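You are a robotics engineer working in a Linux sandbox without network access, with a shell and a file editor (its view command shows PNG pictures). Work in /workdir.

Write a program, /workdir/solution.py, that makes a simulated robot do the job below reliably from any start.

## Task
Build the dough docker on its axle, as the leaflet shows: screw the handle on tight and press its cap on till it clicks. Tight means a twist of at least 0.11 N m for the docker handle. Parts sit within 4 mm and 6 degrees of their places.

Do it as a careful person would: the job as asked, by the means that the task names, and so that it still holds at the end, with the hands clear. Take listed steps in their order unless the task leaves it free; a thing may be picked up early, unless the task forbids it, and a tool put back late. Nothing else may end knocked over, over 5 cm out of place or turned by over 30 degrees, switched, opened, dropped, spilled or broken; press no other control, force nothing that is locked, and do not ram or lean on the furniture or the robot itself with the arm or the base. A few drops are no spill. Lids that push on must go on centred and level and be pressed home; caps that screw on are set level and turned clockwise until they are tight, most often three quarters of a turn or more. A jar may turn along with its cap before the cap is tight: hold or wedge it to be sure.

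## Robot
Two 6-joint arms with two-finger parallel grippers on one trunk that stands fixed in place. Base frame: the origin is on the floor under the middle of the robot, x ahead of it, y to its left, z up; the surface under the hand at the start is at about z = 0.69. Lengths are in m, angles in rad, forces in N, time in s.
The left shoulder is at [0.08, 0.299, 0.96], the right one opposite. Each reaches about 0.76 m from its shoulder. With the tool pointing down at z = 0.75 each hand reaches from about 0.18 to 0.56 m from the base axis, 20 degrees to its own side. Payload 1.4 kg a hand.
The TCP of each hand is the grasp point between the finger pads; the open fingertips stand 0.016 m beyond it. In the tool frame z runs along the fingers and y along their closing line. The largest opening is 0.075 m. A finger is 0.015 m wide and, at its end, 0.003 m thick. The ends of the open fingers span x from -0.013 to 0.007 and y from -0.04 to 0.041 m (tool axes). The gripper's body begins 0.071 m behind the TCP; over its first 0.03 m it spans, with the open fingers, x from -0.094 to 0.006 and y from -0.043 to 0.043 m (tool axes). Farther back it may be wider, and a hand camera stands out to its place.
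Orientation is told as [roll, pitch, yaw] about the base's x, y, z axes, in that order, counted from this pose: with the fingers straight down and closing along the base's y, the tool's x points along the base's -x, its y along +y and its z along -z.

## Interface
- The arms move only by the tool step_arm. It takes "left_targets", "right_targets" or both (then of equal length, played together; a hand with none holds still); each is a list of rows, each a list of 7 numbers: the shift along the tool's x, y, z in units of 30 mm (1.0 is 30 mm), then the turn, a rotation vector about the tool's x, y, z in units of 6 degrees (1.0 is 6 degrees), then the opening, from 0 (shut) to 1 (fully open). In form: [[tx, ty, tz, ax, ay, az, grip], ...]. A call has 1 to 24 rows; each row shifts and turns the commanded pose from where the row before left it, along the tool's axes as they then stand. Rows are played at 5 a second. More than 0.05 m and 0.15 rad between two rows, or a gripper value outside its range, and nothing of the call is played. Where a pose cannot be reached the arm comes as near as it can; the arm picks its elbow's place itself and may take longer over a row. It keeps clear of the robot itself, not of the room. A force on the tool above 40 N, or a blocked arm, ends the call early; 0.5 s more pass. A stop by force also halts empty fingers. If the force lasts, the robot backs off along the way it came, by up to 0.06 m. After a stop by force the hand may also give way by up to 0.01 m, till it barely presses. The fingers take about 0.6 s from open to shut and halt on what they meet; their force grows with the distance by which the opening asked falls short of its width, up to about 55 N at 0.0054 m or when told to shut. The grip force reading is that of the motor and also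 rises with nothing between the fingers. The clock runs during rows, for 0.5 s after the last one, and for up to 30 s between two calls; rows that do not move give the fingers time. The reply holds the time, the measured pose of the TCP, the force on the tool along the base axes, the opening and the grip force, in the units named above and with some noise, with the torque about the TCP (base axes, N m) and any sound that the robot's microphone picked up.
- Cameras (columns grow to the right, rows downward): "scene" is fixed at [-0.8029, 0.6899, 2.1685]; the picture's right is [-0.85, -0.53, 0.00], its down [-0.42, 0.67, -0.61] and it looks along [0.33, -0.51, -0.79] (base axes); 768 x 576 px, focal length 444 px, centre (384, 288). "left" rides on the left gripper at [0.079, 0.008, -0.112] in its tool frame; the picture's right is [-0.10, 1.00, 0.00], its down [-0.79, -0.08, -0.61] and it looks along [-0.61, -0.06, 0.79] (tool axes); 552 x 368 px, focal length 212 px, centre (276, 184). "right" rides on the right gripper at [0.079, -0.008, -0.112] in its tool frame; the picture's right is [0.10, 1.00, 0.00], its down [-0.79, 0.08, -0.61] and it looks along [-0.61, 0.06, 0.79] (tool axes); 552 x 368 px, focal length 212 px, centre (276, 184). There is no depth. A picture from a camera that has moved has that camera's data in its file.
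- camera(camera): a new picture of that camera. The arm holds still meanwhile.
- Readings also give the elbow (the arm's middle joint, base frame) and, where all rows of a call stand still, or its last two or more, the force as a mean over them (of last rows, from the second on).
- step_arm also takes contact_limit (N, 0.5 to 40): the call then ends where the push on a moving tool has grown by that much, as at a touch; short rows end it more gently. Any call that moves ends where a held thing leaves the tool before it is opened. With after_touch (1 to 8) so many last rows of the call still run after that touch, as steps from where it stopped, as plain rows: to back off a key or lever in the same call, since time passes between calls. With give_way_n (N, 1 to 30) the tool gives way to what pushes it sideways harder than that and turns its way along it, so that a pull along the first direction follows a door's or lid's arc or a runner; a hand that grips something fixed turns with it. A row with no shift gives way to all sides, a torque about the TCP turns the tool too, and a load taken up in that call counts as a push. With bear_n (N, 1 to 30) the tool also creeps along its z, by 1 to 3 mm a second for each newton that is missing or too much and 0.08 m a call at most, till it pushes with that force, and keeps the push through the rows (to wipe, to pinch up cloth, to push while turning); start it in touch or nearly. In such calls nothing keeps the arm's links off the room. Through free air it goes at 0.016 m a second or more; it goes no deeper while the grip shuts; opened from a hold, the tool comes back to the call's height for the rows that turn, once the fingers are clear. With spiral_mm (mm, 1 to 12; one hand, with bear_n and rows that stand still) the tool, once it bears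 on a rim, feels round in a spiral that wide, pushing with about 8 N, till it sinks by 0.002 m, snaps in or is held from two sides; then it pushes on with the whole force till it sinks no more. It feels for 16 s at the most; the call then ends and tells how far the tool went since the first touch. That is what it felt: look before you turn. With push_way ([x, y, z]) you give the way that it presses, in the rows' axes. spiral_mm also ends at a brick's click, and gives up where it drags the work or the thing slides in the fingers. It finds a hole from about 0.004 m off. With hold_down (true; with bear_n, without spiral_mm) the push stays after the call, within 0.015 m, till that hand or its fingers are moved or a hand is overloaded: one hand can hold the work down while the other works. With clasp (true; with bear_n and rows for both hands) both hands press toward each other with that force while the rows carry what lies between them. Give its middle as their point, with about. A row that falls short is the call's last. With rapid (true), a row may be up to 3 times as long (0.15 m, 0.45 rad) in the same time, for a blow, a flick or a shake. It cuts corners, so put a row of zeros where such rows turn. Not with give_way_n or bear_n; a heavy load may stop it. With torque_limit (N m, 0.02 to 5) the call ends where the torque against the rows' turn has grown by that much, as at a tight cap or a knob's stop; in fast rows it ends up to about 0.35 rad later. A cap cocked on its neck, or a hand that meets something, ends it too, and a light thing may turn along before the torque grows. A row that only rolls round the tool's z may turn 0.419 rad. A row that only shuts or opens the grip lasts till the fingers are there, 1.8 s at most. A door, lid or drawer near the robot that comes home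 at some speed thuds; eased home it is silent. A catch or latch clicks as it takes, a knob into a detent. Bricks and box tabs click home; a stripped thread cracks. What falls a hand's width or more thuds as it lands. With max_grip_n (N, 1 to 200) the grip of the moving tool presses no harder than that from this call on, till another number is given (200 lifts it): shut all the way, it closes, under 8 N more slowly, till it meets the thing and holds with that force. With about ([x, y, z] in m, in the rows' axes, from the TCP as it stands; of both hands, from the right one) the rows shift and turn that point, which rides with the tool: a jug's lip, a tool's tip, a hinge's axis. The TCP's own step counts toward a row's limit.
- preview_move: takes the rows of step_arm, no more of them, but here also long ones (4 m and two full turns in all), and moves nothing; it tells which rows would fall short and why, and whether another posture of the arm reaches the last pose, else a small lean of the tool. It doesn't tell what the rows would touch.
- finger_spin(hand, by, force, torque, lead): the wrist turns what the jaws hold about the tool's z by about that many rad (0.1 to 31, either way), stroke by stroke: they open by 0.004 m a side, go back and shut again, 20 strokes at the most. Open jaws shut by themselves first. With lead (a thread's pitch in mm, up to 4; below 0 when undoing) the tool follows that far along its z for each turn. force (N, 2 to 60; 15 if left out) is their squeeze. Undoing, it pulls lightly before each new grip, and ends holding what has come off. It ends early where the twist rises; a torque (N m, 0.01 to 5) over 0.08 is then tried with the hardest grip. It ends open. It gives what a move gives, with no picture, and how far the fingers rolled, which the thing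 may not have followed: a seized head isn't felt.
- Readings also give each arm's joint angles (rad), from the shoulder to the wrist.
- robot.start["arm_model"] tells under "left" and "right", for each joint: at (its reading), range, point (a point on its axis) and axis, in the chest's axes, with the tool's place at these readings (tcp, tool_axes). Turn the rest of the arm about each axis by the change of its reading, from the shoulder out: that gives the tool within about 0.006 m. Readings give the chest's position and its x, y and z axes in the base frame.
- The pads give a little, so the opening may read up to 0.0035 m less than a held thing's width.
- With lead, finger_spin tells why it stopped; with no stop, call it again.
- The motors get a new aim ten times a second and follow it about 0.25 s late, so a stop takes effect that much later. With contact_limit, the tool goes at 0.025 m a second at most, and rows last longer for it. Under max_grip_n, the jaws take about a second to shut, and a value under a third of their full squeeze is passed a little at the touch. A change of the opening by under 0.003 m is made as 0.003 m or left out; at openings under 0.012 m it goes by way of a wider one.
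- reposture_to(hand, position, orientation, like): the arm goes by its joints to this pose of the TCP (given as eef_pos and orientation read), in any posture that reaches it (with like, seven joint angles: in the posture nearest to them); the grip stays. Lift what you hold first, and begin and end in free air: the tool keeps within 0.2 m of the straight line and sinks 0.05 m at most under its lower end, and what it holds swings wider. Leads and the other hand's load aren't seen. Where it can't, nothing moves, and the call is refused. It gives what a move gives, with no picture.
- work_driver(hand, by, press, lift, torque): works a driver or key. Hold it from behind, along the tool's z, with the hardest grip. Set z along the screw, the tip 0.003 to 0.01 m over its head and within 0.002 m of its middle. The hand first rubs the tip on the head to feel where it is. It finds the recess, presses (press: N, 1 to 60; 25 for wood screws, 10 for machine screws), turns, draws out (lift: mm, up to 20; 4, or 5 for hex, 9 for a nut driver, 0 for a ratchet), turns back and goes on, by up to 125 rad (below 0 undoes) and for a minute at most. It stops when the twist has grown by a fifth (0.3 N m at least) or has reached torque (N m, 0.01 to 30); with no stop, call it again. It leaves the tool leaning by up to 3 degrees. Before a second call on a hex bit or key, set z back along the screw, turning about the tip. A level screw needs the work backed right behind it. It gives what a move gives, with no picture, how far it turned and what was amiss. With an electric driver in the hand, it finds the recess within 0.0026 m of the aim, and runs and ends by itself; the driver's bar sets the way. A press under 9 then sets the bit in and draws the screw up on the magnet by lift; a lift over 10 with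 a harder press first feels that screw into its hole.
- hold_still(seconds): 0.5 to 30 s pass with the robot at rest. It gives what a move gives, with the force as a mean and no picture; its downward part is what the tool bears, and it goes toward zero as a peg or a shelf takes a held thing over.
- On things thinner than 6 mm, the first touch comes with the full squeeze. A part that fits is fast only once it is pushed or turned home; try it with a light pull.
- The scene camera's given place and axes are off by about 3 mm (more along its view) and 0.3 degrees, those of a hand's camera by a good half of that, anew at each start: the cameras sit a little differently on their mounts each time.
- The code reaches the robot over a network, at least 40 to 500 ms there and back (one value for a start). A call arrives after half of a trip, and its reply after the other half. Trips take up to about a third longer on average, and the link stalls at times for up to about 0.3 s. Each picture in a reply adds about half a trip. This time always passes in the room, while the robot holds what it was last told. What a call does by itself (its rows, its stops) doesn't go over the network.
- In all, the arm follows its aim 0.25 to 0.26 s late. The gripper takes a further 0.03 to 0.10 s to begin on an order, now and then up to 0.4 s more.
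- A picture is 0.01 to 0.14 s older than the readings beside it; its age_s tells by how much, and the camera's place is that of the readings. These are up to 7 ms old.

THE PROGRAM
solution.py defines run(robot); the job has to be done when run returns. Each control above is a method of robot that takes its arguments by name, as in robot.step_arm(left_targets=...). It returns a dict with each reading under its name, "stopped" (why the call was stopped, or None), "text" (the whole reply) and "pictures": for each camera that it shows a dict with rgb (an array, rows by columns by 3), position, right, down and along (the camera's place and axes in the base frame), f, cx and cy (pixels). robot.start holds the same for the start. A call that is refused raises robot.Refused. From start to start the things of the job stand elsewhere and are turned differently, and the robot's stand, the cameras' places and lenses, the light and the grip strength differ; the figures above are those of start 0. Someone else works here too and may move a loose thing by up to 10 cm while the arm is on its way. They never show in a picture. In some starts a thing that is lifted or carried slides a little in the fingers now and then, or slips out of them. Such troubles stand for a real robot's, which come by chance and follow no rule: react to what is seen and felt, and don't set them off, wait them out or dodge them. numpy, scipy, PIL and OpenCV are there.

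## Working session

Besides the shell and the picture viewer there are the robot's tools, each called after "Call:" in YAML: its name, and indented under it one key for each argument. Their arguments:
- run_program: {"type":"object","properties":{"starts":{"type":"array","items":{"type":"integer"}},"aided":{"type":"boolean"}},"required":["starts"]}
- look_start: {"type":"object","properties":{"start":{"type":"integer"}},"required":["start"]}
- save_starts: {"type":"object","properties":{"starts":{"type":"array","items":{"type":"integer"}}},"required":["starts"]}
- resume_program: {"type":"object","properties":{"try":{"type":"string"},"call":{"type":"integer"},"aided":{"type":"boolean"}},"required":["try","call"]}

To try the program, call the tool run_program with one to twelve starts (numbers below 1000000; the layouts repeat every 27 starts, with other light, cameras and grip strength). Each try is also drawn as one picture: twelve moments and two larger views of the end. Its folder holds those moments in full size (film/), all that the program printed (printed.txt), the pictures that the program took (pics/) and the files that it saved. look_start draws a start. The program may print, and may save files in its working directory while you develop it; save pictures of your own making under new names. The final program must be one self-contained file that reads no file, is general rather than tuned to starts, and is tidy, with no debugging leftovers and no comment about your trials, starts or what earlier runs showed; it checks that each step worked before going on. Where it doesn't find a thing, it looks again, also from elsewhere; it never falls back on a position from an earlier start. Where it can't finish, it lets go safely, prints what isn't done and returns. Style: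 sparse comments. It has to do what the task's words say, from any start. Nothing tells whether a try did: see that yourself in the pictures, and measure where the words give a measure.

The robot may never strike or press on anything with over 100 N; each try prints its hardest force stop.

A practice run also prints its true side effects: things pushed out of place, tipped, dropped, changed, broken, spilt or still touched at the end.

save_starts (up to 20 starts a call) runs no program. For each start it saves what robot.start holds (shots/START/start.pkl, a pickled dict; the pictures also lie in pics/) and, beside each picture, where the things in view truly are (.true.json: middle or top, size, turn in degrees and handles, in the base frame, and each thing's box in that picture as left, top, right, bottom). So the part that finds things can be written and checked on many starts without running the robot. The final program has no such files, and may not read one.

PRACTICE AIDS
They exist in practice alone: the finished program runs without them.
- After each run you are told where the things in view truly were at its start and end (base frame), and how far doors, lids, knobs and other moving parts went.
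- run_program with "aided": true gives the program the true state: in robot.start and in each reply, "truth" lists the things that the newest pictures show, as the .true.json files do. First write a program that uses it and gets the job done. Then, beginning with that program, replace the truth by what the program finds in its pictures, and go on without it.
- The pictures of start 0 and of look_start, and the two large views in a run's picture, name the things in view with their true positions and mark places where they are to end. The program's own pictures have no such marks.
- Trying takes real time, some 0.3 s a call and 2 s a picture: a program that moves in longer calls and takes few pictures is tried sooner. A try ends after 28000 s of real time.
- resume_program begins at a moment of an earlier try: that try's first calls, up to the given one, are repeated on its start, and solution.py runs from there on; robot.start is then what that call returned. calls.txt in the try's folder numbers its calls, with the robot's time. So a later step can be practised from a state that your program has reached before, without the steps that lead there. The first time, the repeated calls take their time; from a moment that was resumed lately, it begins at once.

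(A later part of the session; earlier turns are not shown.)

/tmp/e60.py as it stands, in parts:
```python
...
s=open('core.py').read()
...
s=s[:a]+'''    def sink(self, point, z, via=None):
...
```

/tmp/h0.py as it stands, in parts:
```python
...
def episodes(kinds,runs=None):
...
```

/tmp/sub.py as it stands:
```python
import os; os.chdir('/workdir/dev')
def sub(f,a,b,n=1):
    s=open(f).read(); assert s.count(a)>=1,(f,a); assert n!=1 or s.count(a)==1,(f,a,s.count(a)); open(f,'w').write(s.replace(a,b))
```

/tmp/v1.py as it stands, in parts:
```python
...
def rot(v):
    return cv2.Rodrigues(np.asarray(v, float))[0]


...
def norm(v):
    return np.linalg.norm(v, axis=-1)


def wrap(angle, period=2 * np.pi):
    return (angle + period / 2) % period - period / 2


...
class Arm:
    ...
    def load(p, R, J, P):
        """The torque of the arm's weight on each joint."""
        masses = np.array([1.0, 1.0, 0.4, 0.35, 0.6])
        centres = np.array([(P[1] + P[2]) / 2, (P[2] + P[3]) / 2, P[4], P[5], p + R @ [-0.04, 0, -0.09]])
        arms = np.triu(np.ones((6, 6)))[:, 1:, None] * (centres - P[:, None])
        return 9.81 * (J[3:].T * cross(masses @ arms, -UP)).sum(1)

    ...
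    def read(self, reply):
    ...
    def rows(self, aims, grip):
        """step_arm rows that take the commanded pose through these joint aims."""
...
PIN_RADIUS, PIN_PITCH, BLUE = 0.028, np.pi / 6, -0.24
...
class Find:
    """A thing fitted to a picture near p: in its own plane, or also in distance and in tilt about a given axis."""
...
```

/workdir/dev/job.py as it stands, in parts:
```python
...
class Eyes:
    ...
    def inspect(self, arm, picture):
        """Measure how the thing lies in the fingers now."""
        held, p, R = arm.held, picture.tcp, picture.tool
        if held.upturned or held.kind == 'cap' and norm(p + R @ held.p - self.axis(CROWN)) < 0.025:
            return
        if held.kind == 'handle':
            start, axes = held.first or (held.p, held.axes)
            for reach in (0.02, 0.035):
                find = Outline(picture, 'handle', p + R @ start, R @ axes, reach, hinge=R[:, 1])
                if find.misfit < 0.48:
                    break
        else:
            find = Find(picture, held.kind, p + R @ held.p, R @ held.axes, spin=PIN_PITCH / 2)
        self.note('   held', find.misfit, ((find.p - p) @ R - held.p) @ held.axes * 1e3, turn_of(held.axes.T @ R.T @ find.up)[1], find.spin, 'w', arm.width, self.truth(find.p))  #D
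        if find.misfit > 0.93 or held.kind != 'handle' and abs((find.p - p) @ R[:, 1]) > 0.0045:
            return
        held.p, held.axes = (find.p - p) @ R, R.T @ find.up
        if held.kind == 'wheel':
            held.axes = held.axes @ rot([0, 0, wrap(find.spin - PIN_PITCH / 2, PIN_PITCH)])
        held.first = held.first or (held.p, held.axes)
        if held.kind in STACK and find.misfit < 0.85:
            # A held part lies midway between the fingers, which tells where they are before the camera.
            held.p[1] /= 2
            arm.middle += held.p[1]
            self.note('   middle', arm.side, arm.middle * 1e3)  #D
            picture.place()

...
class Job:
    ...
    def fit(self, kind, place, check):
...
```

```bash
cat > /tmp/h3.py <<'EOF'
import pickle,numpy as np,sys
np.set_printoptions(precision=2,suppress=True,linewidth=200)
res=pickle.load(open('/tmp/held/scan_%s.pkl'%sys.argv[1],'rb'))
print(len(res))
A=np.array([r[4] for r in res])
for j,nm in enumerate(('seek','none','+4','-4','2px')):
    x=A[:,j,0]; print(nm,np.percentile(x,[0,1,5,25,50,75,95,99,100]),'far',(np.abs(x)>4).sum())
best=A[np.arange(len(A)),A[:,:,2].argmin(1)]; x=best[:,0]; print('best',np.percentile(x,[0,1,5,25,50,75,95,99,100]),'far',(np.abs(x)>4).sum())
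n=0
for name,c,k,d,r in res:
    if np.ptp(r[:,0])>3 and (abs(r[1,0]-r[r[:,2].argmin(),0])>2 or abs(r[1,0])>4 or abs(r[0,0]-r[1,0])>2 or abs(r[4,0]-r[1,0])>2):
        n+=1
        print(name,c,k,'%5.1f'%d,' | '.join('%5.1f %.2f'%(a,m) for a,_,m in r))
print(n)
EOF
python3 /tmp/h3.py spacer; python3 /tmp/h3.py flange
```

```text
1124
seek [-9.3  -6.54 -4.67 -0.94  0.65  1.86  3.17  4.83  7.07] far 92
none [-5.65 -3.68 -2.11 -0.42  0.89  2.    3.21  4.54  5.76] far 26
+4 [-0.77  0.07  0.49  1.48  2.49  4.52  6.45  7.41  8.27] far 336
-4 [-15.99 -10.3   -8.53  -7.12  -5.51  -0.94   0.99   1.64   2.36] far 630
2px [-4.61 -4.14 -2.25 -0.51  0.86  1.99  3.21  4.68  5.76] far 31
best [-6.48 -4.47 -2.39 -0.46  0.92  2.09  3.64  5.31  7.07] far 59
036_start25 155 0  -0.6  -5.1 0.85 |  -0.3 0.84 |   0.3 0.84 |  -4.9 0.85 |   0.3 0.84
036_start25 158 1  -0.1  -4.8 0.83 |  -0.6 0.84 |   0.0 0.84 |  -4.8 0.83 |  -0.0 0.85
036_start25 160 2  -0.2  -4.8 0.86 |  -0.4 0.87 |   5.2 0.89 |  -4.8 0.86 |   0.3 0.88
036_start25 216 0   1.2  -4.4 0.69 |  -4.6 0.72 |   3.7 0.84 |  -4.4 0.69 |  -4.5 0.69
036_start25 218 1  -0.2  -4.6 0.73 |   1.1 0.90 |   4.1 0.86 |  -4.5 0.76 |  -4.5 0.76
036_start25 220 2   0.0  -4.5 0.73 |  -2.1 0.87 |   4.1 0.85 |  -4.5 0.73 |  -4.5 0.72
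036_start25 290 0   1.4  -4.4 0.75 |   2.3 0.91 |   4.2 0.88 |  -4.4 0.75 |  -4.4 0.75
036_start25 293 1  -0.1  -4.6 0.77 |   4.1 0.87 |   4.1 0.86 |  -4.6 0.77 |  -4.6 0.77
036_start25 295 2   0.0  -4.4 0.76 |   4.3 0.86 |   4.2 0.86 |  -4.4 0.76 |  -4.4 0.76
036_start25 366 0   1.9  -9.3 0.83 |   1.6 0.75 |   1.6 0.76 |   1.6 0.75 |   1.6 0.76
036_start25 463 0   1.9  -4.3 0.77 |  -4.3 0.77 |   2.6 0.84 |  -4.3 0.77 |  -4.3 0.77
036_start25 468 2   0.0  -4.4 0.75 |  -4.4 0.73 |   4.0 0.83 |  -4.4 0.75 |  -4.4 0.75
036_start25 587 1  -0.1  -4.2 0.72 |   0.2 0.88 |   4.5 0.82 |  -4.2 0.72 |  -4.2 0.71
036_start66 184 0  -6.3  -6.9 0.79 |   1.2 0.78 |   1.2 0.78 |  -6.9 0.79 |   1.2 0.78
036_start66 249 0   1.3   0.3 0.85 |   0.3 0.85 |   5.9 0.85 |  -7.0 0.86 |   0.3 0.85
037_start56 367 1  -0.2  -1.5 0.81 |  -0.6 0.85 |   5.1 0.80 |  -1.5 0.80 |  -1.5 0.81
037_start56 369 2   0.0  -0.9 0.84 |  -0.9 0.83 |   5.1 0.82 |  -1.0 0.84 |  -0.9 0.84
037_start56 458 2   0.1  -0.6 0.82 |  -0.3 0.82 |   5.5 0.82 |  -0.7 0.82 |  -0.6 0.82
037_start59 233 0   3.6   7.1 0.72 |   5.8 0.75 |   5.7 0.77 |  -6.0 0.83 |   5.8 0.76
037_start59 236 1  -0.0   5.4 0.71 |   5.4 0.73 |   5.4 0.72 |  -5.9 0.88 |   5.4 0.72
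037_start59 238 2   0.0   6.1 0.79 |   5.5 0.78 |   5.4 0.76 |  -5.5 0.90 |   5.5 0.78
037_start62 224 0   0.6  -0.9 0.85 |  -0.8 0.85 |   4.4 0.80 |  -1.2 0.85 |  -0.9 0.85
037_start62 229 2   0.0  -0.9 0.83 |  -0.9 0.81 |   4.5 0.80 |  -1.1 0.84 |  -0.9 0.83
037_start77 137 0   0.9  -6.0 0.78 |   2.4 0.71 |   2.4 0.71 |  -6.0 0.79 |   2.4 0.71
037_start77 568 0   1.6   4.6 0.76 |   4.6 0.74 |   4.6 0.76 |  -5.5 0.85 |   4.6 0.74
037_start77 570 1   0.4   4.0 0.78 |   4.2 0.76 |   4.2 0.76 |  -5.5 0.83 |   3.6 0.79
037_start77 591 0   1.2  -5.1 0.81 |   3.3 0.67 |   3.3 0.67 |  -5.1 0.81 |   3.3 0.67
037_start80 390 0  -6.0  -7.1 0.77 |   1.0 0.74 |   4.6 0.79 |  -7.1 0.77 |   1.0 0.74
037_start80 504 1  -0.8  -1.0 0.75 |  -0.9 0.75 |   4.5 0.70 |  -1.0 0.75 |  -1.0 0.75
037_start93 181 0   1.9  -6.7 0.81 |   1.1 0.79 |   1.1 0.79 |  -6.7 0.81 |   1.1 0.79
037_start93 248 0   1.3   0.6 0.84 |   0.6 0.84 |   6.3 0.82 |  -6.6 0.84 |   0.6 0.84
037_start93 311 0   1.8  -6.5 0.80 |   1.2 0.74 |   1.7 0.76 |  -6.5 0.80 |   1.2 0.74
038_start109 210 0  -1.8  -0.4 0.91 |  -0.4 0.91 |   5.2 0.85 |  -0.7 0.91 |  -0.4 0.91
038_start109 591 0   0.4  -6.1 0.87 |   0.5 0.86 |   2.3 0.93 |  -6.1 0.88 |   0.5 0.87
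038_start114 146 0   1.7  -6.5 0.78 |   1.5 0.73 |   1.5 0.73 |  -6.5 0.78 |   1.5 0.73
038_start114 149 1  -0.3  -6.5 0.82 |   1.0 0.72 |   1.3 0.72 |  -6.5 0.82 |   1.1 0.72
038_start114 151 2  -0.0  -6.3 0.87 |   1.0 0.73 |   1.2 0.74 |  -6.3 0.87 |   1.0 0.73
038_start114 481 0   1.6   4.0 0.65 |   4.0 0.64 |   4.1 0.65 |  -4.5 0.74 |   4.0 0.65
038_start114 484 1  -0.1   4.0 0.52 |  -4.4 0.78 |   4.0 0.52 |  -4.4 0.78 |  -4.4 0.79
038_start114 568 1   0.7   4.3 0.68 |   4.3 0.67 |   4.3 0.68 |  -7.0 0.69 |   4.3 0.67
038_start114 587 0   0.4  -6.5 0.79 |   1.1 0.64 |   1.1 0.64 |  -6.5 0.79 |   1.1 0.64
038_start114 590 1  -0.0  -6.7 0.78 |   1.2 0.74 |   1.2 0.74 |  -6.7 0.78 |   1.2 0.74
038_start114 592 2  -0.0  -6.2 0.88 |   1.1 0.75 |   1.5 0.76 |  -6.1 0.89 |   1.1 0.75
038_start117 165 2  -0.1  -1.7 0.78 |  -1.2 0.79 |   4.5 0.77 |  -1.7 0.78 |  -1.7 0.78
038_start117 288 2  -0.5  -1.1 0.82 |  -0.5 0.83 |   4.8 0.78 |  -1.2 0.82 |  -1.1 0.82
038_start117 356 1  -0.7  -0.9 0.75 |  -0.8 0.76 |   5.4 0.74 |  -0.9 0.76 |  -0.9 0.75
038_start117 428 1  -4.0  -3.3 0.81 |   1.2 0.78 |   1.2 0.77 |  -3.3 0.80 |   1.2 0.78
038_start117 430 2   0.1  -3.3 0.80 |   0.8 0.77 |   0.9 0.79 |  -3.3 0.81 |   0.2 0.77
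038_start117 508 2  -0.2  -1.0 0.82 |  -1.0 0.81 |   4.0 0.78 |  -1.0 0.82 |  -1.0 0.82
040_start1011 175 0  -7.4  -5.8 0.66 |   2.3 0.61 |   2.3 0.62 |  -5.8 0.67 |   2.3 0.61
040_start1011 178 1   0.0  -5.9 0.81 |   1.7 0.66 |   1.8 0.66 |  -5.9 0.81 |   1.8 0.66
040_start1011 180 2   0.3  -5.5 0.83 |   1.9 0.72 |   1.9 0.72 |  -5.5 0.83 |   1.9 0.72
040_start1011 287 0  -6.7  -4.7 0.79 |   2.6 0.73 |   3.0 0.76 |  -4.7 0.79 |   2.6 0.73
040_start1011 290 1  -0.2  -5.0 0.81 |   2.5 0.68 |   2.5 0.67 |  -5.0 0.82 |   2.5 0.66
040_start1011 292 2   0.3  -4.6 0.82 |   2.5 0.71 |   2.5 0.71 |  -4.6 0.82 |   2.5 0.72
040_start1011 410 0  -7.0  -5.1 0.65 |   2.9 0.56 |   2.9 0.56 |  -5.0 0.65 |   2.9 0.56
040_start1011 412 1  -0.1  -5.3 0.80 |   2.5 0.69 |   2.5 0.68 |  -5.3 0.80 |   2.5 0.69
040_start1011 414 2   0.3  -4.9 0.83 |   2.2 0.72 |   2.2 0.72 |  -4.9 0.84 |   2.2 0.72
040_start1011 519 0  -6.7  -4.8 0.70 |   3.0 0.57 |   3.0 0.58 |  -4.8 0.70 |   3.0 0.57
040_start1011 522 1  -0.2  -5.1 0.81 |   2.7 0.69 |   2.7 0.68 |  -5.1 0.81 |   2.7 0.69
040_start1011 524 2   0.2  -4.9 0.76 |   2.6 0.71 |   2.6 0.72 |  -4.9 0.76 |   2.6 0.71
040_start1011 636 0   1.5  -5.6 0.61 |   2.7 0.56 |   2.7 0.58 |  -5.6 0.62 |   2.7 0.57
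040_start1011 639 1  -0.5  -5.6 0.82 |   2.1 0.64 |   2.1 0.64 |  -5.7 0.82 |   2.1 0.64
040_start1011 641 2  -0.0  -5.5 0.83 |   2.2 0.70 |   2.2 0.69 |  -5.5 0.84 |   2.2 0.69
040_start1011 761 0  -7.1  -5.4 0.64 |   3.3 0.53 |   3.3 0.53 |  -5.4 0.65 |   3.3 0.53
040_start1011 764 1  -0.1  -5.4 0.82 |   2.7 0.64 |   2.7 0.63 |  -5.4 0.83 |   2.7 0.63
040_start1011 766 2   0.2  -5.2 0.78 |   2.7 0.65 |   2.7 0.65 |  -5.2 0.79 |   2.7 0.64
040_start1023 465 0  -1.0  -5.4 0.76 |   2.6 0.87 |   3.3 0.87 |  -5.4 0.77 |   2.6 0.87
040_start1023 467 1  -0.5  -5.4 0.73 |   1.6 0.88 |   3.4 0.88 |  -5.4 0.73 |   1.7 0.88
040_start1025 224 0   0.9  -0.6 0.87 |  -0.6 0.87 |   4.9 0.83 |  -0.6 0.88 |  -0.6 0.87
040_start1025 227 1  -0.1  -0.6 0.82 |  -0.6 0.81 |   5.2 0.80 |  -0.6 0.82 |  -0.6 0.82
040_start1025 229 2  -0.2  -0.7 0.82 |  -0.7 0.83 |   5.3 0.82 |  -0.7 0.82 |  -0.7 0.82
040_start1031 232 0  -6.0   7.0 0.74 |   5.5 0.81 |   5.5 0.82 |  -6.0 0.86 |   5.5 0.82
040_start1031 235 1   0.3   5.2 0.82 |   5.2 0.83 |   5.2 0.82 |  -5.9 0.91 |   5.2 0.84
040_start1031 237 2   8.4   5.1 0.84 |   5.1 0.83 |   5.1 0.84 |  -5.3 0.93 |   5.1 0.83
040_start1031 372 0   2.8   5.7 0.78 |  -5.6 0.86 |   5.7 0.78 |  -5.6 0.85 |   5.7 0.78
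040_start1031 375 1  -0.1   5.7 0.78 |   5.6 0.79 |   5.7 0.78 |  -5.8 0.90 |   5.7 0.79
040_start1031 377 2  -0.0   5.8 0.82 |   5.8 0.83 |   5.8 0.83 |  -5.3 0.92 |   5.8 0.83
040_start1031 447 1  -0.2   4.4 0.79 |   4.4 0.79 |   4.4 0.80 |  -7.2 0.90 |   4.4 0.80
040_start1031 449 2  -0.0   4.4 0.81 |   4.4 0.83 |   4.4 0.81 |  -6.6 0.93 |   4.4 0.83
040_start1031 539 0   1.7   4.9 0.73 |   4.9 0.72 |   4.8 0.74 |  -5.9 0.87 |   4.9 0.72
040_start1031 541 1  -0.0   5.0 0.75 |   4.7 0.79 |   4.4 0.83 |  -6.0 0.89 |   4.7 0.80
040_start1031 543 2  -0.0   5.0 0.78 |   4.9 0.81 |   4.5 0.82 |  -4.7 0.91 |   4.9 0.81
044_start221 433 2  -0.1   4.0 0.60 |   4.0 0.61 |   4.0 0.61 |  -6.9 0.85 |   4.0 0.61
044_start221 505 0   1.0  -3.3 0.57 |  -0.2 0.76 |   3.4 0.72 |  -3.3 0.57 |  -3.3 0.57
044_start221 507 1  -0.5  -3.1 0.59 |   2.4 0.75 |   1.5 0.70 |  -3.1 0.59 |  -3.1 0.59
044_start228 147 0   0.4  -6.5 0.82 |   1.4 0.80 |   1.4 0.80 |  -6.5 0.82 |   1.4 0.80
044_start228 205 0   0.7  -5.8 0.88 |   1.5 0.89 |   2.2 0.91 |  -5.8 0.88 |   1.6 0.90
044_start228 497 0   0.8  -6.7 0.80 |   1.6 0.77 |   1.6 0.78 |  -6.7 0.81 |   1.6 0.78
044_start233 275 0  -6.6  -6.1 0.72 |   2.4 0.63 |   2.4 0.63 |  -6.1 0.73 |   2.4 0.63
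044_start233 341 2   0.2  -8.4 0.85 |   1.5 0.70 |   1.8 0.70 |   1.6 0.71 |   1.6 0.70
044_start233 557 0  -7.5  -7.2 0.70 |   1.6 0.63 |   3.8 0.77 |  -7.1 0.70 |   1.6 0.63
044_start235 420 0   0.9   2.0 0.80 |   2.0 0.80 |   2.0 0.80 |  -6.5 0.79 |   2.0 0.80
044_start239 124 0  -5.5  -6.2 0.73 |   2.1 0.74 |   2.1 0.75 |  -6.2 0.74 |   2.1 0.75
044_start239 126 1  -0.0  -6.3 0.86 |   1.9 0.72 |   1.9 0.69 |  -6.3 0.86 |   1.9 0.70
044_start239 128 2   0.4  -5.8 0.84 |   1.9 0.74 |   1.9 0.73 |  -5.8 0.85 |   1.9 0.74
044_start239 204 0   0.5  -0.1 0.83 |  -0.0 0.83 |   5.3 0.80 |  -0.0 0.82 |  -0.1 0.83
044_start239 628 2  -0.1  -2.3 0.81 |  -2.3 0.81 |   1.7 0.82 |  -2.3 0.80 |   1.6 0.82
044_start240 124 1  -0.2  -3.4 0.85 |  -3.0 0.85 |   2.7 0.85 |  -3.4 0.85 |  -3.1 0.85
044_start240 185 0   1.0  -1.8 0.89 |  -1.8 0.89 |   3.9 0.87 |  -1.8 0.89 |  -1.8 0.89
044_start240 447 0   0.0  -3.4 0.72 |   2.9 0.81 |   3.0 0.79 |  -3.5 0.72 |  -3.3 0.73
044_start240 449 1  -0.2  -3.1 0.66 |   1.3 0.84 |   2.1 0.79 |  -3.1 0.66 |  -3.1 0.66
047_start2012 322 1  -0.2  -7.0 0.63 |   1.6 0.52 |   1.6 0.51 |  -7.0 0.65 |   1.6 0.51
047_start2012 564 0  -5.6  -4.0 0.69 |  -4.1 0.71 |   4.7 0.57 |  -4.0 0.70 |   4.7 0.56
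047_start2012 567 1  -0.9  -5.0 0.69 |   3.3 0.58 |   3.3 0.58 |  -5.0 0.70 |   3.3 0.58
047_start256 150 1  -0.9  -3.1 0.83 |  -1.4 0.81 |   3.0 0.75 |  -3.3 0.83 |  -1.4 0.82
047_start256 152 2   0.1  -1.3 0.80 |  -1.3 0.80 |   3.2 0.77 |  -1.4 0.80 |  -1.3 0.80
047_start260 150 0  -7.1  -6.4 0.68 |   2.3 0.66 |   2.3 0.66 |  -6.4 0.69 |   2.3 0.66
047_start260 253 0  -6.0  -4.9 0.73 |   3.3 0.60 |   3.3 0.60 |  -4.9 0.74 |   3.3 0.61
047_start260 321 2   0.2  -7.7 0.85 |   2.0 0.69 |   2.0 0.69 |  -6.7 0.87 |   2.0 0.70
047_start260 402 0   1.6  -5.8 0.75 |   2.4 0.62 |   2.7 0.64 |  -5.8 0.75 |   2.7 0.64
047_start261 401 1  -0.2  -0.2 0.79 |  -0.2 0.79 |   5.3 0.78 |  -0.2 0.79 |  -0.2 0.79
047_start261 473 0   0.3  -3.1 0.73 |   2.7 0.81 |   3.8 0.81 |  -3.1 0.73 |  -3.1 0.73
047_start265 135 1  -3.7  -4.2 0.77 |   1.7 0.78 |   1.6 0.78 |  -4.2 0.77 |  -4.2 0.77
047_start265 137 2  -1.0  -3.9 0.78 |   1.7 0.81 |   1.7 0.78 |  -3.9 0.77 |  -3.9 0.77
047_start269 312 0  -6.6  -6.1 0.66 |   3.0 0.58 |   3.0 0.59 |  -6.0 0.68 |   3.0 0.58
047_start269 454 1  -0.8  -7.4 0.92 |   0.4 0.73 |   0.3 0.72 |   0.4 0.73 |   0.4 0.73
047_start269 543 1  -6.3  -6.0 0.94 |   0.3 0.78 |   2.6 0.88 |   0.3 0.78 |   0.3 0.78
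047_start269 568 0   1.7  -5.7 0.72 |   2.6 0.57 |   3.0 0.60 |  -5.7 0.74 |   2.6 0.58
047_start270 137 0   0.6  -2.7 0.93 |   1.4 0.76 |   1.4 0.77 |  -2.2 0.93 |   1.4 0.76
047_start270 199 0   0.6  -5.6 0.83 |   2.1 0.81 |   2.1 0.84 |  -5.6 0.85 |   2.1 0.82
047_start270 262 0   1.1  -5.7 0.77 |   2.8 0.80 |   2.8 0.80 |  -5.6 0.78 |   2.8 0.80
122
451
seek [-11.62  -9.41  -4.55  -1.72   0.11   1.42   4.77  11.4   12.62] far 65
none [-9.69 -5.27 -2.57 -0.94  0.36  1.53  4.42  5.95  8.8 ] far 38
+4 [-4.44 -1.62  0.26  1.59  3.77  6.21  8.59  9.34 10.54] far 216
-4 [-27.21 -18.43  -9.38  -5.29  -1.97  -0.09   1.68   2.97  14.38] far 140
2px [-9.69 -6.67 -3.04 -1.25  0.28  1.46  4.23  5.69  8.39] far 38
best [-12.1   -9.47  -4.52  -1.45   0.4    1.62   6.47  11.26  12.62] far 75
036_start14 52 1  -0.5  -2.8 0.81 |  -0.8 0.87 |   5.7 0.90 |  -2.8 0.80 |  -2.8 0.81
036_start14 54 2   0.0  -3.1 0.81 |  -0.7 0.86 |   6.9 0.83 |  -3.1 0.80 |  -3.1 0.81
036_start15 819 0   2.3   4.8 0.66 |   4.8 0.65 |   4.8 0.66 | -20.9 0.70 |   4.8 0.66
036_start15 822 1   0.0   4.8 0.62 |   4.8 0.63 |   4.8 0.64 | -27.1 0.71 |   4.8 0.63
036_start15 831 2  -0.0   4.8 0.63 |   4.8 0.64 |   4.8 0.64 | -27.2 0.72 |   4.8 0.64
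036_start18 596 0  -0.1  -1.1 0.83 |  -1.1 0.83 |   8.4 0.78 |  -1.2 0.83 |  -1.1 0.83
036_start18 837 0   1.9  -4.6 0.80 |  -1.2 0.84 |   8.8 0.84 |  -5.2 0.87 |  -1.2 0.84
036_start18 840 1   0.0  -4.6 0.81 |  -1.8 0.93 |   8.7 0.83 |  -4.6 0.85 |  -1.6 0.93
036_start18 851 2  -0.0  -4.5 0.82 |  -1.5 0.93 |   8.6 0.84 |  -4.5 0.86 |  -1.3 0.94
036_start22 52 1  -0.2  -9.4 0.94 |   0.1 0.93 |   0.2 0.93 |  -0.1 0.92 |  -0.1 0.92
036_start22 904 0   1.4  11.9 0.83 |  -6.9 0.88 |   7.6 0.84 |  -6.9 0.89 |  -6.9 0.89
036_start22 907 1  -0.0  12.1 0.84 |  -6.9 0.87 |   7.6 0.84 |  -6.9 0.88 |  -6.9 0.88
036_start22 915 2  -0.0  12.2 0.81 |  -6.8 0.89 |   7.6 0.84 |  -6.8 0.90 |  -6.8 0.91
036_start25 55 0   1.4  -4.4 0.88 |  -3.4 0.93 |   6.4 0.86 |  -4.5 0.88 |  -4.4 0.88
036_start25 58 1  -0.0  -3.7 0.92 |  -3.5 0.92 |   6.5 0.86 |  -3.7 0.91 |  -3.7 0.92
036_start25 60 2  -0.0  -3.5 0.91 |  -3.6 0.91 |   6.5 0.86 |  -3.6 0.91 |  -3.5 0.91
036_start25 647 0   0.7  -6.6 0.85 |   4.4 0.77 |   4.4 0.77 |  -6.6 0.85 |  -6.6 0.85
036_start25 650 1  -0.1  -6.3 0.92 |   4.3 0.83 |   4.3 0.83 |  -6.2 0.92 |   4.2 0.83
036_start25 652 2  -0.0  -6.5 0.91 |   4.2 0.83 |   4.2 0.83 |  -6.5 0.91 |   4.2 0.83
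036_start66 848 0   2.4  -4.5 0.81 |  -0.3 0.82 |  -0.3 0.82 |  -4.5 0.80 |  -0.3 0.82
037_start62 89 0  -1.2  -5.0 0.77 |   4.9 0.84 |   4.8 0.84 |  -5.0 0.77 |   4.8 0.84
037_start62 92 1  -0.1  -4.5 0.81 |   4.4 0.81 |   4.5 0.81 |  -4.5 0.81 |   4.4 0.81
037_start62 94 2   0.0  -4.5 0.82 |   4.5 0.82 |   4.6 0.81 |  -4.5 0.81 |   4.5 0.82
037_start62 600 0  -2.0  -5.2 0.74 |  -5.0 0.75 |   5.2 0.77 |  -5.2 0.74 |   5.2 0.77
037_start62 603 1  -0.1  -4.1 0.80 |   4.4 0.86 |   4.5 0.83 |  -4.1 0.80 |   4.5 0.83
037_start62 605 2   0.1  -4.0 0.82 |   4.4 0.87 |   4.5 0.82 |  -4.0 0.81 |  -4.0 0.81
037_start74 57 1  -0.1  -2.0 0.88 |   0.0 0.96 |   6.9 0.91 |  -1.9 0.88 |  -2.0 0.88
037_start75 922 1  -0.6  -4.2 0.54 |  -4.2 0.54 |   9.2 0.80 |  -4.2 0.54 |  -4.2 0.54
037_start75 942 0   0.6  10.9 0.85 |  -9.7 0.80 |   8.4 0.80 |  -9.7 0.79 |  -9.7 0.79
037_start75 945 1  -1.7  12.6 0.74 |   8.1 0.83 |   8.1 0.83 |  -1.8 0.84 |  -1.6 0.85
037_start75 959 2   0.0  12.6 0.73 |   8.3 0.83 |   8.1 0.83 |  -1.8 0.84 |  -2.1 0.84
037_start77 893 0   2.8   5.3 0.75 |   4.9 0.75 |   5.3 0.75 |  -9.2 0.71 |   5.3 0.74
037_start77 896 1   0.6   5.4 0.61 |   5.4 0.63 |   5.4 0.61 |  -9.1 0.78 |   5.4 0.62
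037_start77 909 2  -0.0   5.4 0.66 |   5.4 0.69 |   5.4 0.66 |  -8.7 0.92 |   5.4 0.67
037_start80 116 0  -9.1 -10.1 0.89 |   2.1 0.83 |   3.2 0.77 |  -0.7 0.90 |   2.1 0.83
037_start80 119 1   6.6  -7.3 0.91 |   3.1 0.75 |   3.1 0.74 |  -3.9 0.91 |   3.1 0.75
037_start80 121 2  -5.1  -8.7 0.88 |   3.1 0.77 |   3.1 0.76 |  -3.6 0.91 |   3.2 0.77
037_start80 837 0   1.9   2.9 0.72 |   2.9 0.73 |   2.9 0.72 | -10.3 0.63 |   2.9 0.73
037_start93 92 0   0.8  -1.5 0.86 |  -1.5 0.86 |   7.8 0.84 |  -1.6 0.86 |  -1.5 0.86
037_start93 839 0   2.1  -5.2 0.77 |   0.2 0.82 |   0.4 0.82 |  -5.1 0.77 |   0.4 0.82
038_start108 835 0   1.8  -4.1 0.84 |  -0.9 0.83 |   8.4 0.79 |  -6.4 0.81 |  -0.9 0.83
038_start109 58 0  -0.9  -2.9 0.83 |  -2.9 0.83 |   7.4 0.79 |  -2.9 0.83 |  -2.9 0.83
038_start109 63 2  -0.3  -2.6 0.89 |  -2.5 0.89 |   8.2 0.87 |  -2.6 0.89 |  -2.5 0.89
038_start109 684 0  -0.9  -1.4 0.80 |  -1.4 0.80 |   9.1 0.78 |  -1.4 0.80 |  -1.4 0.80
038_start114 56 1  -8.3  -5.8 0.86 |   0.2 0.88 |   4.0 0.83 |  -1.7 0.89 |   2.1 0.84
038_start114 58 2   0.4  -5.3 0.89 |   0.0 0.87 |   4.3 0.81 |  -2.5 0.89 |  -1.1 0.88
038_start117 63 1  -1.1  -2.8 0.80 |   2.1 0.90 |   5.1 0.85 |  -2.8 0.79 |  -2.8 0.80
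038_start117 65 2   0.0  -2.8 0.81 |   2.9 0.89 |   5.3 0.84 |  -2.8 0.80 |  -2.8 0.81
038_start118 978 0   0.2  10.6 0.69 |   5.5 0.92 |   5.5 0.92 |  -6.8 0.93 |  -8.5 0.97
038_start119 56 1  -0.1  -1.7 0.91 |  -1.1 0.95 |   9.1 0.89 |  -1.3 0.93 |  -1.2 0.94
040_start1004 59 0  -0.3  -2.6 0.76 |  -2.6 0.76 |   7.6 0.75 |  -2.6 0.75 |  -2.6 0.76
040_start1004 62 1  -0.1  -2.1 0.79 |  -2.1 0.79 |   7.7 0.76 |  -2.1 0.79 |  -2.1 0.79
040_start1004 64 2   0.1  -2.3 0.80 |  -2.2 0.80 |   7.7 0.79 |  -2.2 0.81 |  -2.2 0.80
040_start1004 660 1  -0.3  -1.2 0.77 |  -1.2 0.76 |   8.7 0.76 |  -1.2 0.78 |  -1.2 0.77
040_start1004 662 2   0.0  -1.3 0.79 |  -1.3 0.80 |   8.7 0.79 |  -1.3 0.80 |  -1.3 0.79
040_start1004 888 1  -2.2   6.2 0.79 |   6.2 0.78 |   5.8 0.78 | -16.1 0.78 |   6.2 0.79
040_start1004 895 2   0.0   6.1 0.78 |   6.1 0.77 |   5.7 0.76 | -12.1 0.75 |   6.1 0.78
040_start1011 76 0   1.2  -1.0 0.75 |  -1.0 0.75 |   8.6 0.74 |  -1.0 0.75 |  -1.0 0.75
040_start1011 1076 0   3.0  -3.8 0.68 |   1.5 0.73 |   1.5 0.73 |  -3.8 0.68 |   1.5 0.73
040_start1023 722 0  -0.2  -5.2 0.64 |   3.2 0.75 |   3.3 0.74 |  -5.4 0.63 |   2.8 0.75
040_start1023 724 1  -0.1  -5.4 0.60 |   2.4 0.75 |   3.7 0.75 |  -5.5 0.59 |   2.4 0.75
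040_start1023 748 0   1.4  -0.4 0.74 |   0.8 0.75 |   0.8 0.74 |  -2.5 0.75 |  -2.6 0.74
040_start1025 629 1   0.1  -2.8 0.83 |   1.8 0.93 |   6.0 0.86 |  -2.8 0.84 |  -2.8 0.83
040_start1031 56 0   2.9   4.7 0.93 |   1.6 0.87 |   3.9 0.94 |  -7.6 0.87 |   2.9 0.92
040_start1031 619 0   1.2   3.9 0.93 |   3.5 0.92 |   3.8 0.93 |  -5.9 0.89 |   3.7 0.93
040_start1031 622 1  -0.1   4.6 0.88 |   4.6 0.88 |   4.6 0.88 |  -6.6 0.91 |   4.6 0.88
040_start1031 624 2  -0.1   4.3 0.88 |   4.2 0.88 |   4.3 0.88 |  -4.3 0.92 |   4.3 0.88
044_start221 64 0   0.7   5.7 0.94 |   0.6 0.87 |   5.7 0.94 |  -9.2 0.77 |   1.9 0.89
044_start221 598 0   0.6   2.2 0.83 |   2.2 0.83 |   2.2 0.83 |  -8.1 0.79 |   2.2 0.83
044_start221 601 1  -0.1   0.2 0.82 |   0.2 0.82 |   3.1 0.82 |  -7.6 0.81 |   0.2 0.82
044_start226 925 0   1.6   8.3 0.90 |   8.8 0.89 |   8.3 0.91 | -11.5 0.80 |   8.4 0.89
044_start228 784 0   1.0  -4.0 0.82 |  -0.6 0.83 |  -0.6 0.83 |  -5.4 0.80 |  -0.6 0.83
044_start235 63 1   0.3  -2.0 0.87 |   0.4 0.97 |   4.3 0.96 |  -2.0 0.87 |  -2.0 0.87
044_start235 844 0  -0.3  -3.8 0.82 |  -1.3 0.87 |   8.8 0.86 |  -5.1 0.87 |  -1.2 0.87
044_start240 57 0   0.1  -4.1 0.82 |   1.5 0.97 |   4.8 0.92 |  -4.0 0.82 |  -3.4 0.80
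044_start240 60 1  -0.2  -2.3 0.95 |  -0.4 0.96 |   4.6 0.94 |  -3.2 0.91 |  -2.3 0.95
044_start240 62 2  -0.0  -3.6 0.90 |   0.5 0.95 |   4.6 0.93 |  -3.6 0.90 |  -1.5 0.94
044_start240 534 0  -0.5  -4.3 0.86 |   4.4 0.93 |   5.6 0.89 |  -4.2 0.86 |  -4.2 0.85
044_start240 537 1   0.1  -2.2 0.93 |  -0.7 0.97 |   3.9 0.95 |  -3.7 0.92 |  -2.2 0.93
044_start240 539 2  -0.4  -4.5 0.89 |   0.5 0.96 |   4.1 0.94 |  -3.9 0.88 |  -2.0 0.93
044_start240 748 0   1.2  -4.9 0.78 |  -2.5 0.81 |   7.7 0.85 |  -2.4 0.82 |  -2.4 0.82
044_start240 751 1  -0.0  -8.6 0.91 |  -5.6 0.91 |   7.8 0.90 |  -8.0 0.90 |  -5.1 0.91
044_start240 762 2  -0.0  -4.6 0.93 |  -4.9 0.93 |   7.7 0.89 |  -3.2 0.93 |  -2.4 0.93
047_start256 61 1   2.3   1.0 0.88 |  -1.8 0.77 |   2.1 0.93 |  -1.8 0.77 |   1.0 0.88
047_start256 707 1  -0.1  -2.8 0.77 |   0.2 0.89 |   1.5 0.95 |  -2.8 0.77 |   0.3 0.90
047_start256 709 2  -0.0  -2.9 0.75 |   0.0 0.89 |   2.8 0.94 |  -2.9 0.75 |  -2.9 0.75
047_start265 886 0   0.1   5.6 0.80 |   5.6 0.80 |   5.5 0.80 | -10.5 0.79 |   5.6 0.80
047_start265 889 1   0.0   5.7 0.81 |   5.6 0.80 |   5.5 0.80 | -11.3 0.81 |   5.7 0.79
047_start265 898 2  -0.1   6.1 0.82 |   5.8 0.81 |   5.7 0.82 | -11.6 0.81 |   5.9 0.81
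047_start268 63 0  -0.5   8.6 0.85 |  -1.2 0.91 |   8.6 0.85 |  -2.7 0.84 |   5.7 0.91
047_start268 66 1  -0.0  -9.5 0.90 |   0.3 0.89 |   4.3 0.88 |  -0.0 0.89 |   0.3 0.89
047_start268 68 2  -0.1 -10.8 0.91 |  -0.6 0.89 |   4.4 0.87 |  -0.6 0.88 |  -0.6 0.89
047_start268 629 0  -1.6  -2.4 0.85 |  -2.4 0.85 |   9.4 0.83 |  -2.4 0.85 |  -2.4 0.85
047_start268 632 1   0.0 -11.6 0.89 |  -1.3 0.92 |   3.7 0.89 |  -1.3 0.92 |  -0.9 0.92
047_start268 634 2  -0.2 -10.8 0.91 |  -1.0 0.90 |   3.8 0.90 |  -1.3 0.90 |  -0.8 0.90
047_start269 798 0   4.6   5.6 0.64 |   5.6 0.64 |   5.6 0.64 |  -8.0 0.62 |   5.6 0.64
047_start269 801 1  -0.3   5.5 0.67 |   5.4 0.69 |   5.4 0.68 | -13.6 0.79 |   5.4 0.68
047_start269 809 2   0.1   5.5 0.67 |   5.5 0.69 |   5.5 0.68 | -20.7 0.77 |   5.5 0.68
047_start270 790 0   1.9  -1.8 0.80 |   0.9 0.77 |   0.9 0.77 |  -3.9 0.81 |  -3.5 0.82
047_start270 793 1  -0.8  -1.7 0.85 |   1.1 0.89 |   1.1 0.89 |  -3.1 0.89 |  -1.7 0.87
047_start270 801 2   0.0  -3.5 0.90 |   1.2 0.90 |   1.3 0.89 |  -3.5 0.89 |  -1.8 0.88
101
```

```bash
cd /workdir/dev; cp job.py job_v11.py; PYTHONPATH=/tmp python3 - <<'EOF'
from sub import *
sub('job.py',"""            find = Find(picture, held.kind, p + R @ held.p, R @ held.axes, spin=PIN_PITCH / 2)
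""","""            # A wide search may take the part's lower edge for its upper one, so nearness counts too.
            at = p + R @ held.p
            finds = [Find(picture, held.kind, at, R @ held.axes, reach, PIN_PITCH / 2) for reach in (0.0, 0.004)]
            find = min(finds, key=lambda f: f.misfit + 10 * norm(f.p - at))
""")
EOF
cat > /tmp/h4.py <<'EOF'
exec(open('/tmp/h0.py').read())
import copy
res=[]
kinds=sys.argv[1].split(',')
def step(pic,held,new):
    p,R=pic.tcp,pic.tool; at=p+R@held.p
    finds=[Find(pic,held.kind,at,R@held.axes,r,PIN_PITCH/2) for r in ((0.0,0.004) if new else (0.004,))]
    f=min(finds,key=lambda f:f.misfit+10*norm(f.p-at))
    if f.misfit>0.93 or abs((f.p-p)@R[:,1])>0.0045: return f.misfit
    held.p=(f.p-p)@R
    if held.kind=='wheel': held.axes=held.axes@rot([0,0,wrap(f.spin-PIN_PITCH/2,PIN_PITCH)])
    return f.misfit
for name,arm,held,pics in episodes(kinds,sys.argv[2].split(',') if len(sys.argv)>2 else None):
    H=[copy.deepcopy(held) for _ in range(2)]; rows=[]; live=0
    for k,(it,pic) in enumerate(pics):
        if k>3: break
        live+=it['d'][0]*(it['misfit']<=0.93)
        rows.append([live]+[x for new in (0,1) for m in [step(pic,H[new],new)] for x in ((H[new].p-held.p)@held.axes[:,0]*1e3,m)])
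        n=it['n']
    res.append((name,n,held.kind,np.array(rows)))
pickle.dump(res,open('/tmp/held/seq_%s.pkl'%kinds[0],'wb'))
EOF
cd /tmp; (time python3 /tmp/h4.py spacer) > /tmp/h2a.out 2>&1 & (time python3 /tmp/h4.py flange,cap; time python3 /tmp/h4.py wheel 047_,044_ ) > /tmp/h2b.out 2>&1; wait; cat /tmp/h2a.out /tmp/h2b.out | grep -v '^$'
cat > /tmp/h5.py <<'EOF'
import pickle,numpy as np,sys
np.set_printoptions(precision=2,suppress=True,linewidth=200)
for k in ('spacer','flange','wheel'):
    res=pickle.load(open('/tmp/held/seq_%s.pkl'%k,'rb'))
    for j,nm in ((1,'old'),(3,'new')):
        jumps=sum((np.abs(np.diff(r[:,j]))>3).sum() for *_,r in res); x=np.array([r[-1,j] for *_,r in res])
        print(k,nm,len(res),'jumps',jumps,np.percentile(x,[0,1,5,50,95,99,100]))
    for name,n,kind,r in res:
        if abs(r[-1,1]-r[-1,3])>2 or (np.abs(np.diff(r[:,3]))>3).any(): print('  ',name,n,kind,'live',r[:,0].round(1),'old',r[:,1].round(1),r[:,2],'new',r[:,3].round(1),r[:,4])
EOF
python3 /tmp/h5.py
```

```text
real	2m24.593s
user	2m20.523s
sys	0m2.976s
real	1m29.187s
user	1m25.994s
sys	0m2.123s
real	1m37.534s
user	1m35.354s
sys	0m1.377s
spacer old 421 jumps 21 [-12.21  -5.79  -3.85   0.55   3.16   4.42   6.16]
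spacer new 421 jumps 0 [-5.36 -4.04 -2.3   0.71  3.16  4.42  6.16]
   036_start25 160 spacer live [-0.6 -0.7 -0.9] old [-5.1 -4.8 -4.8] [0.85 0.83 0.86] new [ 0.3 -0.   0.3] [0.84 0.86 0.88]
   036_start25 368 spacer live [1.9 1.8] old [-9.3 -9.5] [0.83 0.63] new [1.6 1.2] [0.76 0.63]
   037_start77 141 spacer live [0.9 0.7 0.1] old [-6.  -6.2 -6.1] [0.78 0.88 0.89] new [2.4 1.9 1.9] [0.71 0.7  0.74]
   038_start117 437 spacer live [ 0.5 -3.5 -3.4 -3.6] old [-0.6 -3.3 -3.3 -4.1] [0.74 0.81 0.8  0.82] new [-0.6  1.2  0.3  1.2] [0.74 0.78 0.77 0.78]
   040_start1011 185 spacer live [-7.4 -7.4 -7.2 -7.4] old [-5.8 -5.9 -5.5 -5.8] [0.66 0.81 0.83 0.8 ] new [2.3 1.7 1.9 1.8] [0.61 0.66 0.72 0.65]
   040_start1011 299 spacer live [-6.7 -6.9 -6.6 -6.9] old [-4.7 -5.  -4.6 -5. ] [0.79 0.81 0.81 0.8 ] new [2.6 2.5 2.5 2.5] [0.73 0.67 0.72 0.69]
   040_start1011 423 spacer live [-7.  -7.2 -6.9 -7.1] old [-5.1 -5.4 -4.9 -5.3] [0.65 0.79 0.83 0.79] new [2.9 2.5 2.2 2.5] [0.56 0.69 0.72 0.68]
   040_start1011 531 spacer live [-6.7 -6.9 -6.7 -6.9] old [-4.8 -5.1 -4.9 -5.1] [0.7  0.8  0.76 0.8 ] new [3.  2.7 2.6 2.7] [0.57 0.69 0.71 0.71]
   040_start1011 641 spacer live [1.5 1.  1. ] old [-5.6 -5.6 -5.5] [0.61 0.82 0.84] new [2.7 2.1 2.2] [0.57 0.64 0.69]
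   040_start1011 772 spacer live [-7.1 -7.2 -6.9 -7.2] old [-5.4 -5.4 -5.2 -5.4] [0.64 0.83 0.78 0.82] new [3.3 2.7 2.7 2.7] [0.53 0.63 0.64 0.63]
   044_start239 134 spacer live [-5.5 -5.6 -5.2 -5.6] old [-6.2 -6.3 -5.8 -6.1] [0.73 0.86 0.84 0.86] new [2.1 1.9 1.9 1.9] [0.75 0.7  0.74 0.76]
   047_start2012 567 spacer live [-5.6 -6.5] old [-4. -5.] [0.69 0.69] new [4.7 3.3] [0.56 0.58]
   047_start256 152 spacer live [ 0.6 -0.4 -0.3] old [ -2.5  -3.5 -12.2] [0.69 0.82 0.88] new [-2.5 -3.5 -1.3] [0.69 0.82 0.79]
   047_start265 144 spacer live [ -8.1 -11.8 -12.8 -12.4] old [ 1.3 -4.2 -4.  -4.2] [0.75 0.77 0.78 0.78] new [1.3 1.7 1.7 1.5] [0.75 0.78 0.77 0.79]
   047_start269 573 spacer live [1.7 1.6 1.6] old [-5.7 -5.9 -5.6] [0.72 0.82 0.84] new [2.6 2.6 2.6] [0.58 0.65 0.69]
flange old 167 jumps 16 [-9.1  -7.52 -4.41  0.1   4.64  9.86 10.6 ]
flange new 167 jumps 6 [-8.71 -5.83 -3.97  0.16  5.23  9.22 10.6 ]
   036_start22 915 flange live [1.4 1.3 1.3] old [11.9  7.6 -6.9] [0.83 0.84 0.91] new [11.9  7.6  7.6] [0.83 0.84 0.84]
   037_start59 649 flange live [3.  2.6 2.8] old [2.9 3.1 9.5] [0.86 0.86 0.83] new [2.9 3.1 9.5] [0.86 0.86 0.83]
   037_start75 975 flange live [ 0.6 -1.1 -1.1 -1.2] old [10.9  8.1 12.6 10.5] [0.85 0.83 0.73 0.81] new [-9.7 -2.1 -2.2 -2.2] [0.79 0.84 0.84 0.84]
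   037_start80 126 flange live [-9.1 -2.6 -7.6 -2.5] old [-10.1  -4.3  -8.8  -3.9] [0.89 0.92 0.88 0.91] new [2.1 3.1 3.1 3.7] [0.83 0.75 0.76 0.76]
   038_start114 65 flange live [ 0.9 -7.4 -7.1 -5.6] old [ 1.1 -5.8 -5.  -4.9] [0.69 0.87 0.9  0.86] new [1.  2.  4.3 4.9] [0.69 0.83 0.81 0.82]
   040_start1004 895 cap live [5.8 3.5 3.6] old [0.9 6.2 6.1] [0.81 0.8  0.78] new [0.9 6.2 6.2] [0.8  0.8  0.78]
   040_start1023 748 flange live [1.4] old [-0.4] [0.74] new [-2.6] [0.74]
   044_start240 762 flange live [1.2 1.1 1.1] old [ 0.  -8.6 -8.7] [0.78 0.91 0.91] new [-2.4 -8.7 -8.7] [0.82 0.91 0.91]
   047_start256 70 flange live [1.9 4.2 0.9 4.3] old [-0.2  1.  -1.8  0.9] [0.81 0.88 0.79 0.88] new [-0.2  1.  -1.8 -1.9] [0.81 0.88 0.79 0.77]
   047_start268 75 flange live [-0.5 -0.5 -0.6 -0.5] old [ 8.6  0.3  0.3 -9.1] [0.85 0.89 0.91 0.91] new [8.6 9.  9.2 9.1] [0.85 0.9  0.87 0.89]
   047_start270 801 flange live [1.9 1.2 1.2] old [ 0.   0.  -3.5] [0.8  0.85 0.9 ] new [ 0.   0.  -3.5] [0.8  0.85 0.9 ]
wheel old 116 jumps 0 [-5.16 -4.87 -3.96 -0.65  1.49  3.12  3.47]
wheel new 116 jumps 0 [-5.16 -4.87 -3.96 -0.65  1.49  3.12  3.46]
```

```bash
cd /workdir/dev; PYTHONPATH=/tmp python3 - <<'EOF'
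from sub import *
sub('job.py',"""            # A wide search may take the part's lower edge for its upper one, so nearness counts too.
            at = p + R @ held.p
            finds = [Find(picture, held.kind, at, R @ held.axes, reach, PIN_PITCH / 2) for reach in (0.0, 0.004)]
            find = min(finds, key=lambda f: f.misfit + 10 * norm(f.p - at))
""","""            start, axes = p + R @ held.p, R @ held.axes
            finds = [Find(picture, held.kind, start, axes, reach, PIN_PITCH / 2) for reach in (0.0, 0.004)]
            # A wide search may take the part's lower edge for its upper one, so a long shift counts against a fit.
            for find in finds:
                find.misfit += 10 * abs((find.p - start) @ axes[:, 0])
            find = min(finds, key=lambda f: f.misfit)
""")
EOF
sed -i 's/    f=min(finds,key=lambda f:f.misfit+10\*norm(f.p-at))/    for f in finds: f.misfit+=new*10*abs((f.p-at)@R@held.axes[:,0])\n    f=min(finds,key=lambda f:f.misfit)/' /tmp/h4.py
cd /tmp; python3 /tmp/h4.py spacer & python3 /tmp/h4.py flange,cap; wait; python3 /tmp/h5.py
```

```text
spacer old 421 jumps 21 [-12.21  -5.79  -3.85   0.55   3.16   4.42   6.16]
spacer new 421 jumps 0 [-5.36 -4.04 -2.3   0.71  3.16  4.42  6.16]
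   036_start25 160 spacer live [-0.6 -0.7 -0.9] old [-5.1 -4.8 -4.8] [0.85 0.83 0.86] new [ 0.3 -0.   0.3] [0.85 0.87 0.88]
   036_start25 368 spacer live [1.9 1.8] old [-9.3 -9.5] [0.83 0.63] new [1.6 1.2] [0.77 0.64]
   037_start77 141 spacer live [0.9 0.7 0.1] old [-6.  -6.2 -6.1] [0.78 0.88 0.89] new [2.4 1.9 1.9] [0.74 0.7  0.74]
   038_start117 437 spacer live [ 0.5 -3.5 -3.4 -3.6] old [-0.6 -3.3 -3.3 -4.1] [0.74 0.81 0.8  0.82] new [-0.6  1.2  0.3  1.2] [0.75 0.8  0.78 0.79]
   040_start1011 185 spacer live [-7.4 -7.4 -7.2 -7.4] old [-5.8 -5.9 -5.5 -5.8] [0.66 0.81 0.83 0.8 ] new [2.3 1.7 1.9 1.8] [0.64 0.67 0.72 0.65]
   040_start1011 299 spacer live [-6.7 -6.9 -6.6 -6.9] old [-4.7 -5.  -4.6 -5. ] [0.79 0.81 0.81 0.8 ] new [2.6 2.5 2.5 2.5] [0.75 0.68 0.72 0.69]
   040_start1011 423 spacer live [-7.  -7.2 -6.9 -7.1] old [-5.1 -5.4 -4.9 -5.3] [0.65 0.79 0.83 0.79] new [2.9 2.5 2.2 2.5] [0.59 0.69 0.72 0.69]
   040_start1011 531 spacer live [-6.7 -6.9 -6.7 -6.9] old [-4.8 -5.1 -4.9 -5.1] [0.7  0.8  0.76 0.8 ] new [3.  2.7 2.6 2.7] [0.6  0.69 0.71 0.71]
   040_start1011 641 spacer live [1.5 1.  1. ] old [-5.6 -5.6 -5.5] [0.61 0.82 0.84] new [2.7 2.1 2.2] [0.6  0.64 0.69]
   040_start1011 772 spacer live [-7.1 -7.2 -6.9 -7.2] old [-5.4 -5.4 -5.2 -5.4] [0.64 0.83 0.78 0.82] new [3.3 2.7 2.7 2.7] [0.57 0.64 0.64 0.63]
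   044_start239 134 spacer live [-5.5 -5.6 -5.2 -5.6] old [-6.2 -6.3 -5.8 -6.1] [0.73 0.86 0.84 0.86] new [2.1 1.9 1.9 1.9] [0.77 0.7  0.74 0.76]
   047_start2012 567 spacer live [-5.6 -6.5] old [-4. -5.] [0.69 0.69] new [4.7 3.3] [0.61 0.59]
   047_start256 152 spacer live [ 0.6 -0.4 -0.3] old [ -2.5  -3.5 -12.2] [0.69 0.82 0.88] new [-2.5 -3.5 -1.3] [0.71 0.83 0.82]
   047_start265 144 spacer live [ -8.1 -11.8 -12.8 -12.4] old [ 1.3 -4.2 -4.  -4.2] [0.75 0.77 0.78 0.78] new [1.3 1.7 1.7 1.5] [0.76 0.79 0.77 0.79]
   047_start269 573 spacer live [1.7 1.6 1.6] old [-5.7 -5.9 -5.6] [0.72 0.82 0.84] new [2.6 2.6 2.6] [0.6  0.65 0.69]
flange old 167 jumps 16 [-9.1  -7.52 -4.41  0.1   4.64  9.86 10.6 ]
flange new 167 jumps 6 [-6.54 -5.29 -3.86  0.1   4.64  9.89 12.22]
   036_start22 915 flange live [1.4 1.3 1.3] old [11.9  7.6 -6.9] [0.83 0.84 0.91] new [ 0.   0.  12.2] [0.95 0.95 0.93]
   037_start59 649 flange live [3.  2.6 2.8] old [2.9 3.1 9.5] [0.86 0.86 0.83] new [2.9 3.1 9.5] [0.89 0.86 0.89]
   037_start75 975 flange live [ 0.6 -1.1 -1.1 -1.2] old [10.9  8.1 12.6 10.5] [0.85 0.83 0.73 0.81] new [-9.7 -2.1 -2.2 -2.2] [0.89 0.92 0.84 0.84]
   037_start80 126 flange live [-9.1 -2.6 -7.6 -2.5] old [-10.1  -4.3  -8.8  -3.9] [0.89 0.92 0.88 0.91] new [2.1 3.1 3.1 3.7] [0.85 0.76 0.76 0.76]
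   038_start114 65 flange live [ 0.9 -7.4 -7.1 -5.6] old [ 1.1 -5.8 -5.  -4.9] [0.69 0.87 0.9  0.86] new [1.  2.  4.3 4.9] [0.7  0.84 0.83 0.83]
   040_start1004 895 cap live [5.8 3.5 3.6] old [0.9 6.2 6.1] [0.81 0.8  0.78] new [0.9 6.2 6.2] [0.81 0.85 0.78]
   040_start1031 67 flange live [2.9 2.3 2.2 2.3] old [4.7 3.  2.9 2.9] [0.93 0.89 0.89 0.89] new [0.  3.  2.9 2.9] [0.95 0.92 0.89 0.89]
   040_start1031 624 flange live [1.2 1.1 1.1] old [3.9 4.5 4.3] [0.93 0.88 0.88] new [0.  4.6 4.3] [0.96 0.92 0.88]
   044_start226 925 flange live [1.6] old [8.3] [0.9] new [0.] [0.97]
   044_start240 762 flange live [1.2 1.1 1.1] old [ 0.  -8.6 -8.7] [0.78 0.91 0.91] new [0. 0. 0.] [0.83 0.96 0.96]
   047_start256 70 flange live [1.9 4.2 0.9 4.3] old [-0.2  1.  -1.8  0.9] [0.81 0.88 0.79 0.88] new [-0.2  1.  -1.8 -1.9] [0.82 0.89 0.82 0.78]
   047_start268 75 flange live [-0.5 -0.5 -0.6 -0.5] old [ 8.6  0.3  0.3 -9.1] [0.85 0.89 0.91 0.91] new [ 0.   0.3 -0.6 -0. ] [0.94 0.89 0.9  0.9 ]
   047_start270 801 flange live [1.9 1.2 1.2] old [ 0.   0.  -3.5] [0.8  0.85 0.9 ] new [0. 0. 0.] [0.82 0.87 0.9 ]
wheel old 116 jumps 0 [-5.16 -4.87 -3.96 -0.65  1.49  3.12  3.47]
wheel new 116 jumps 0 [-5.16 -4.87 -3.96 -0.65  1.49  3.12  3.46]
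```

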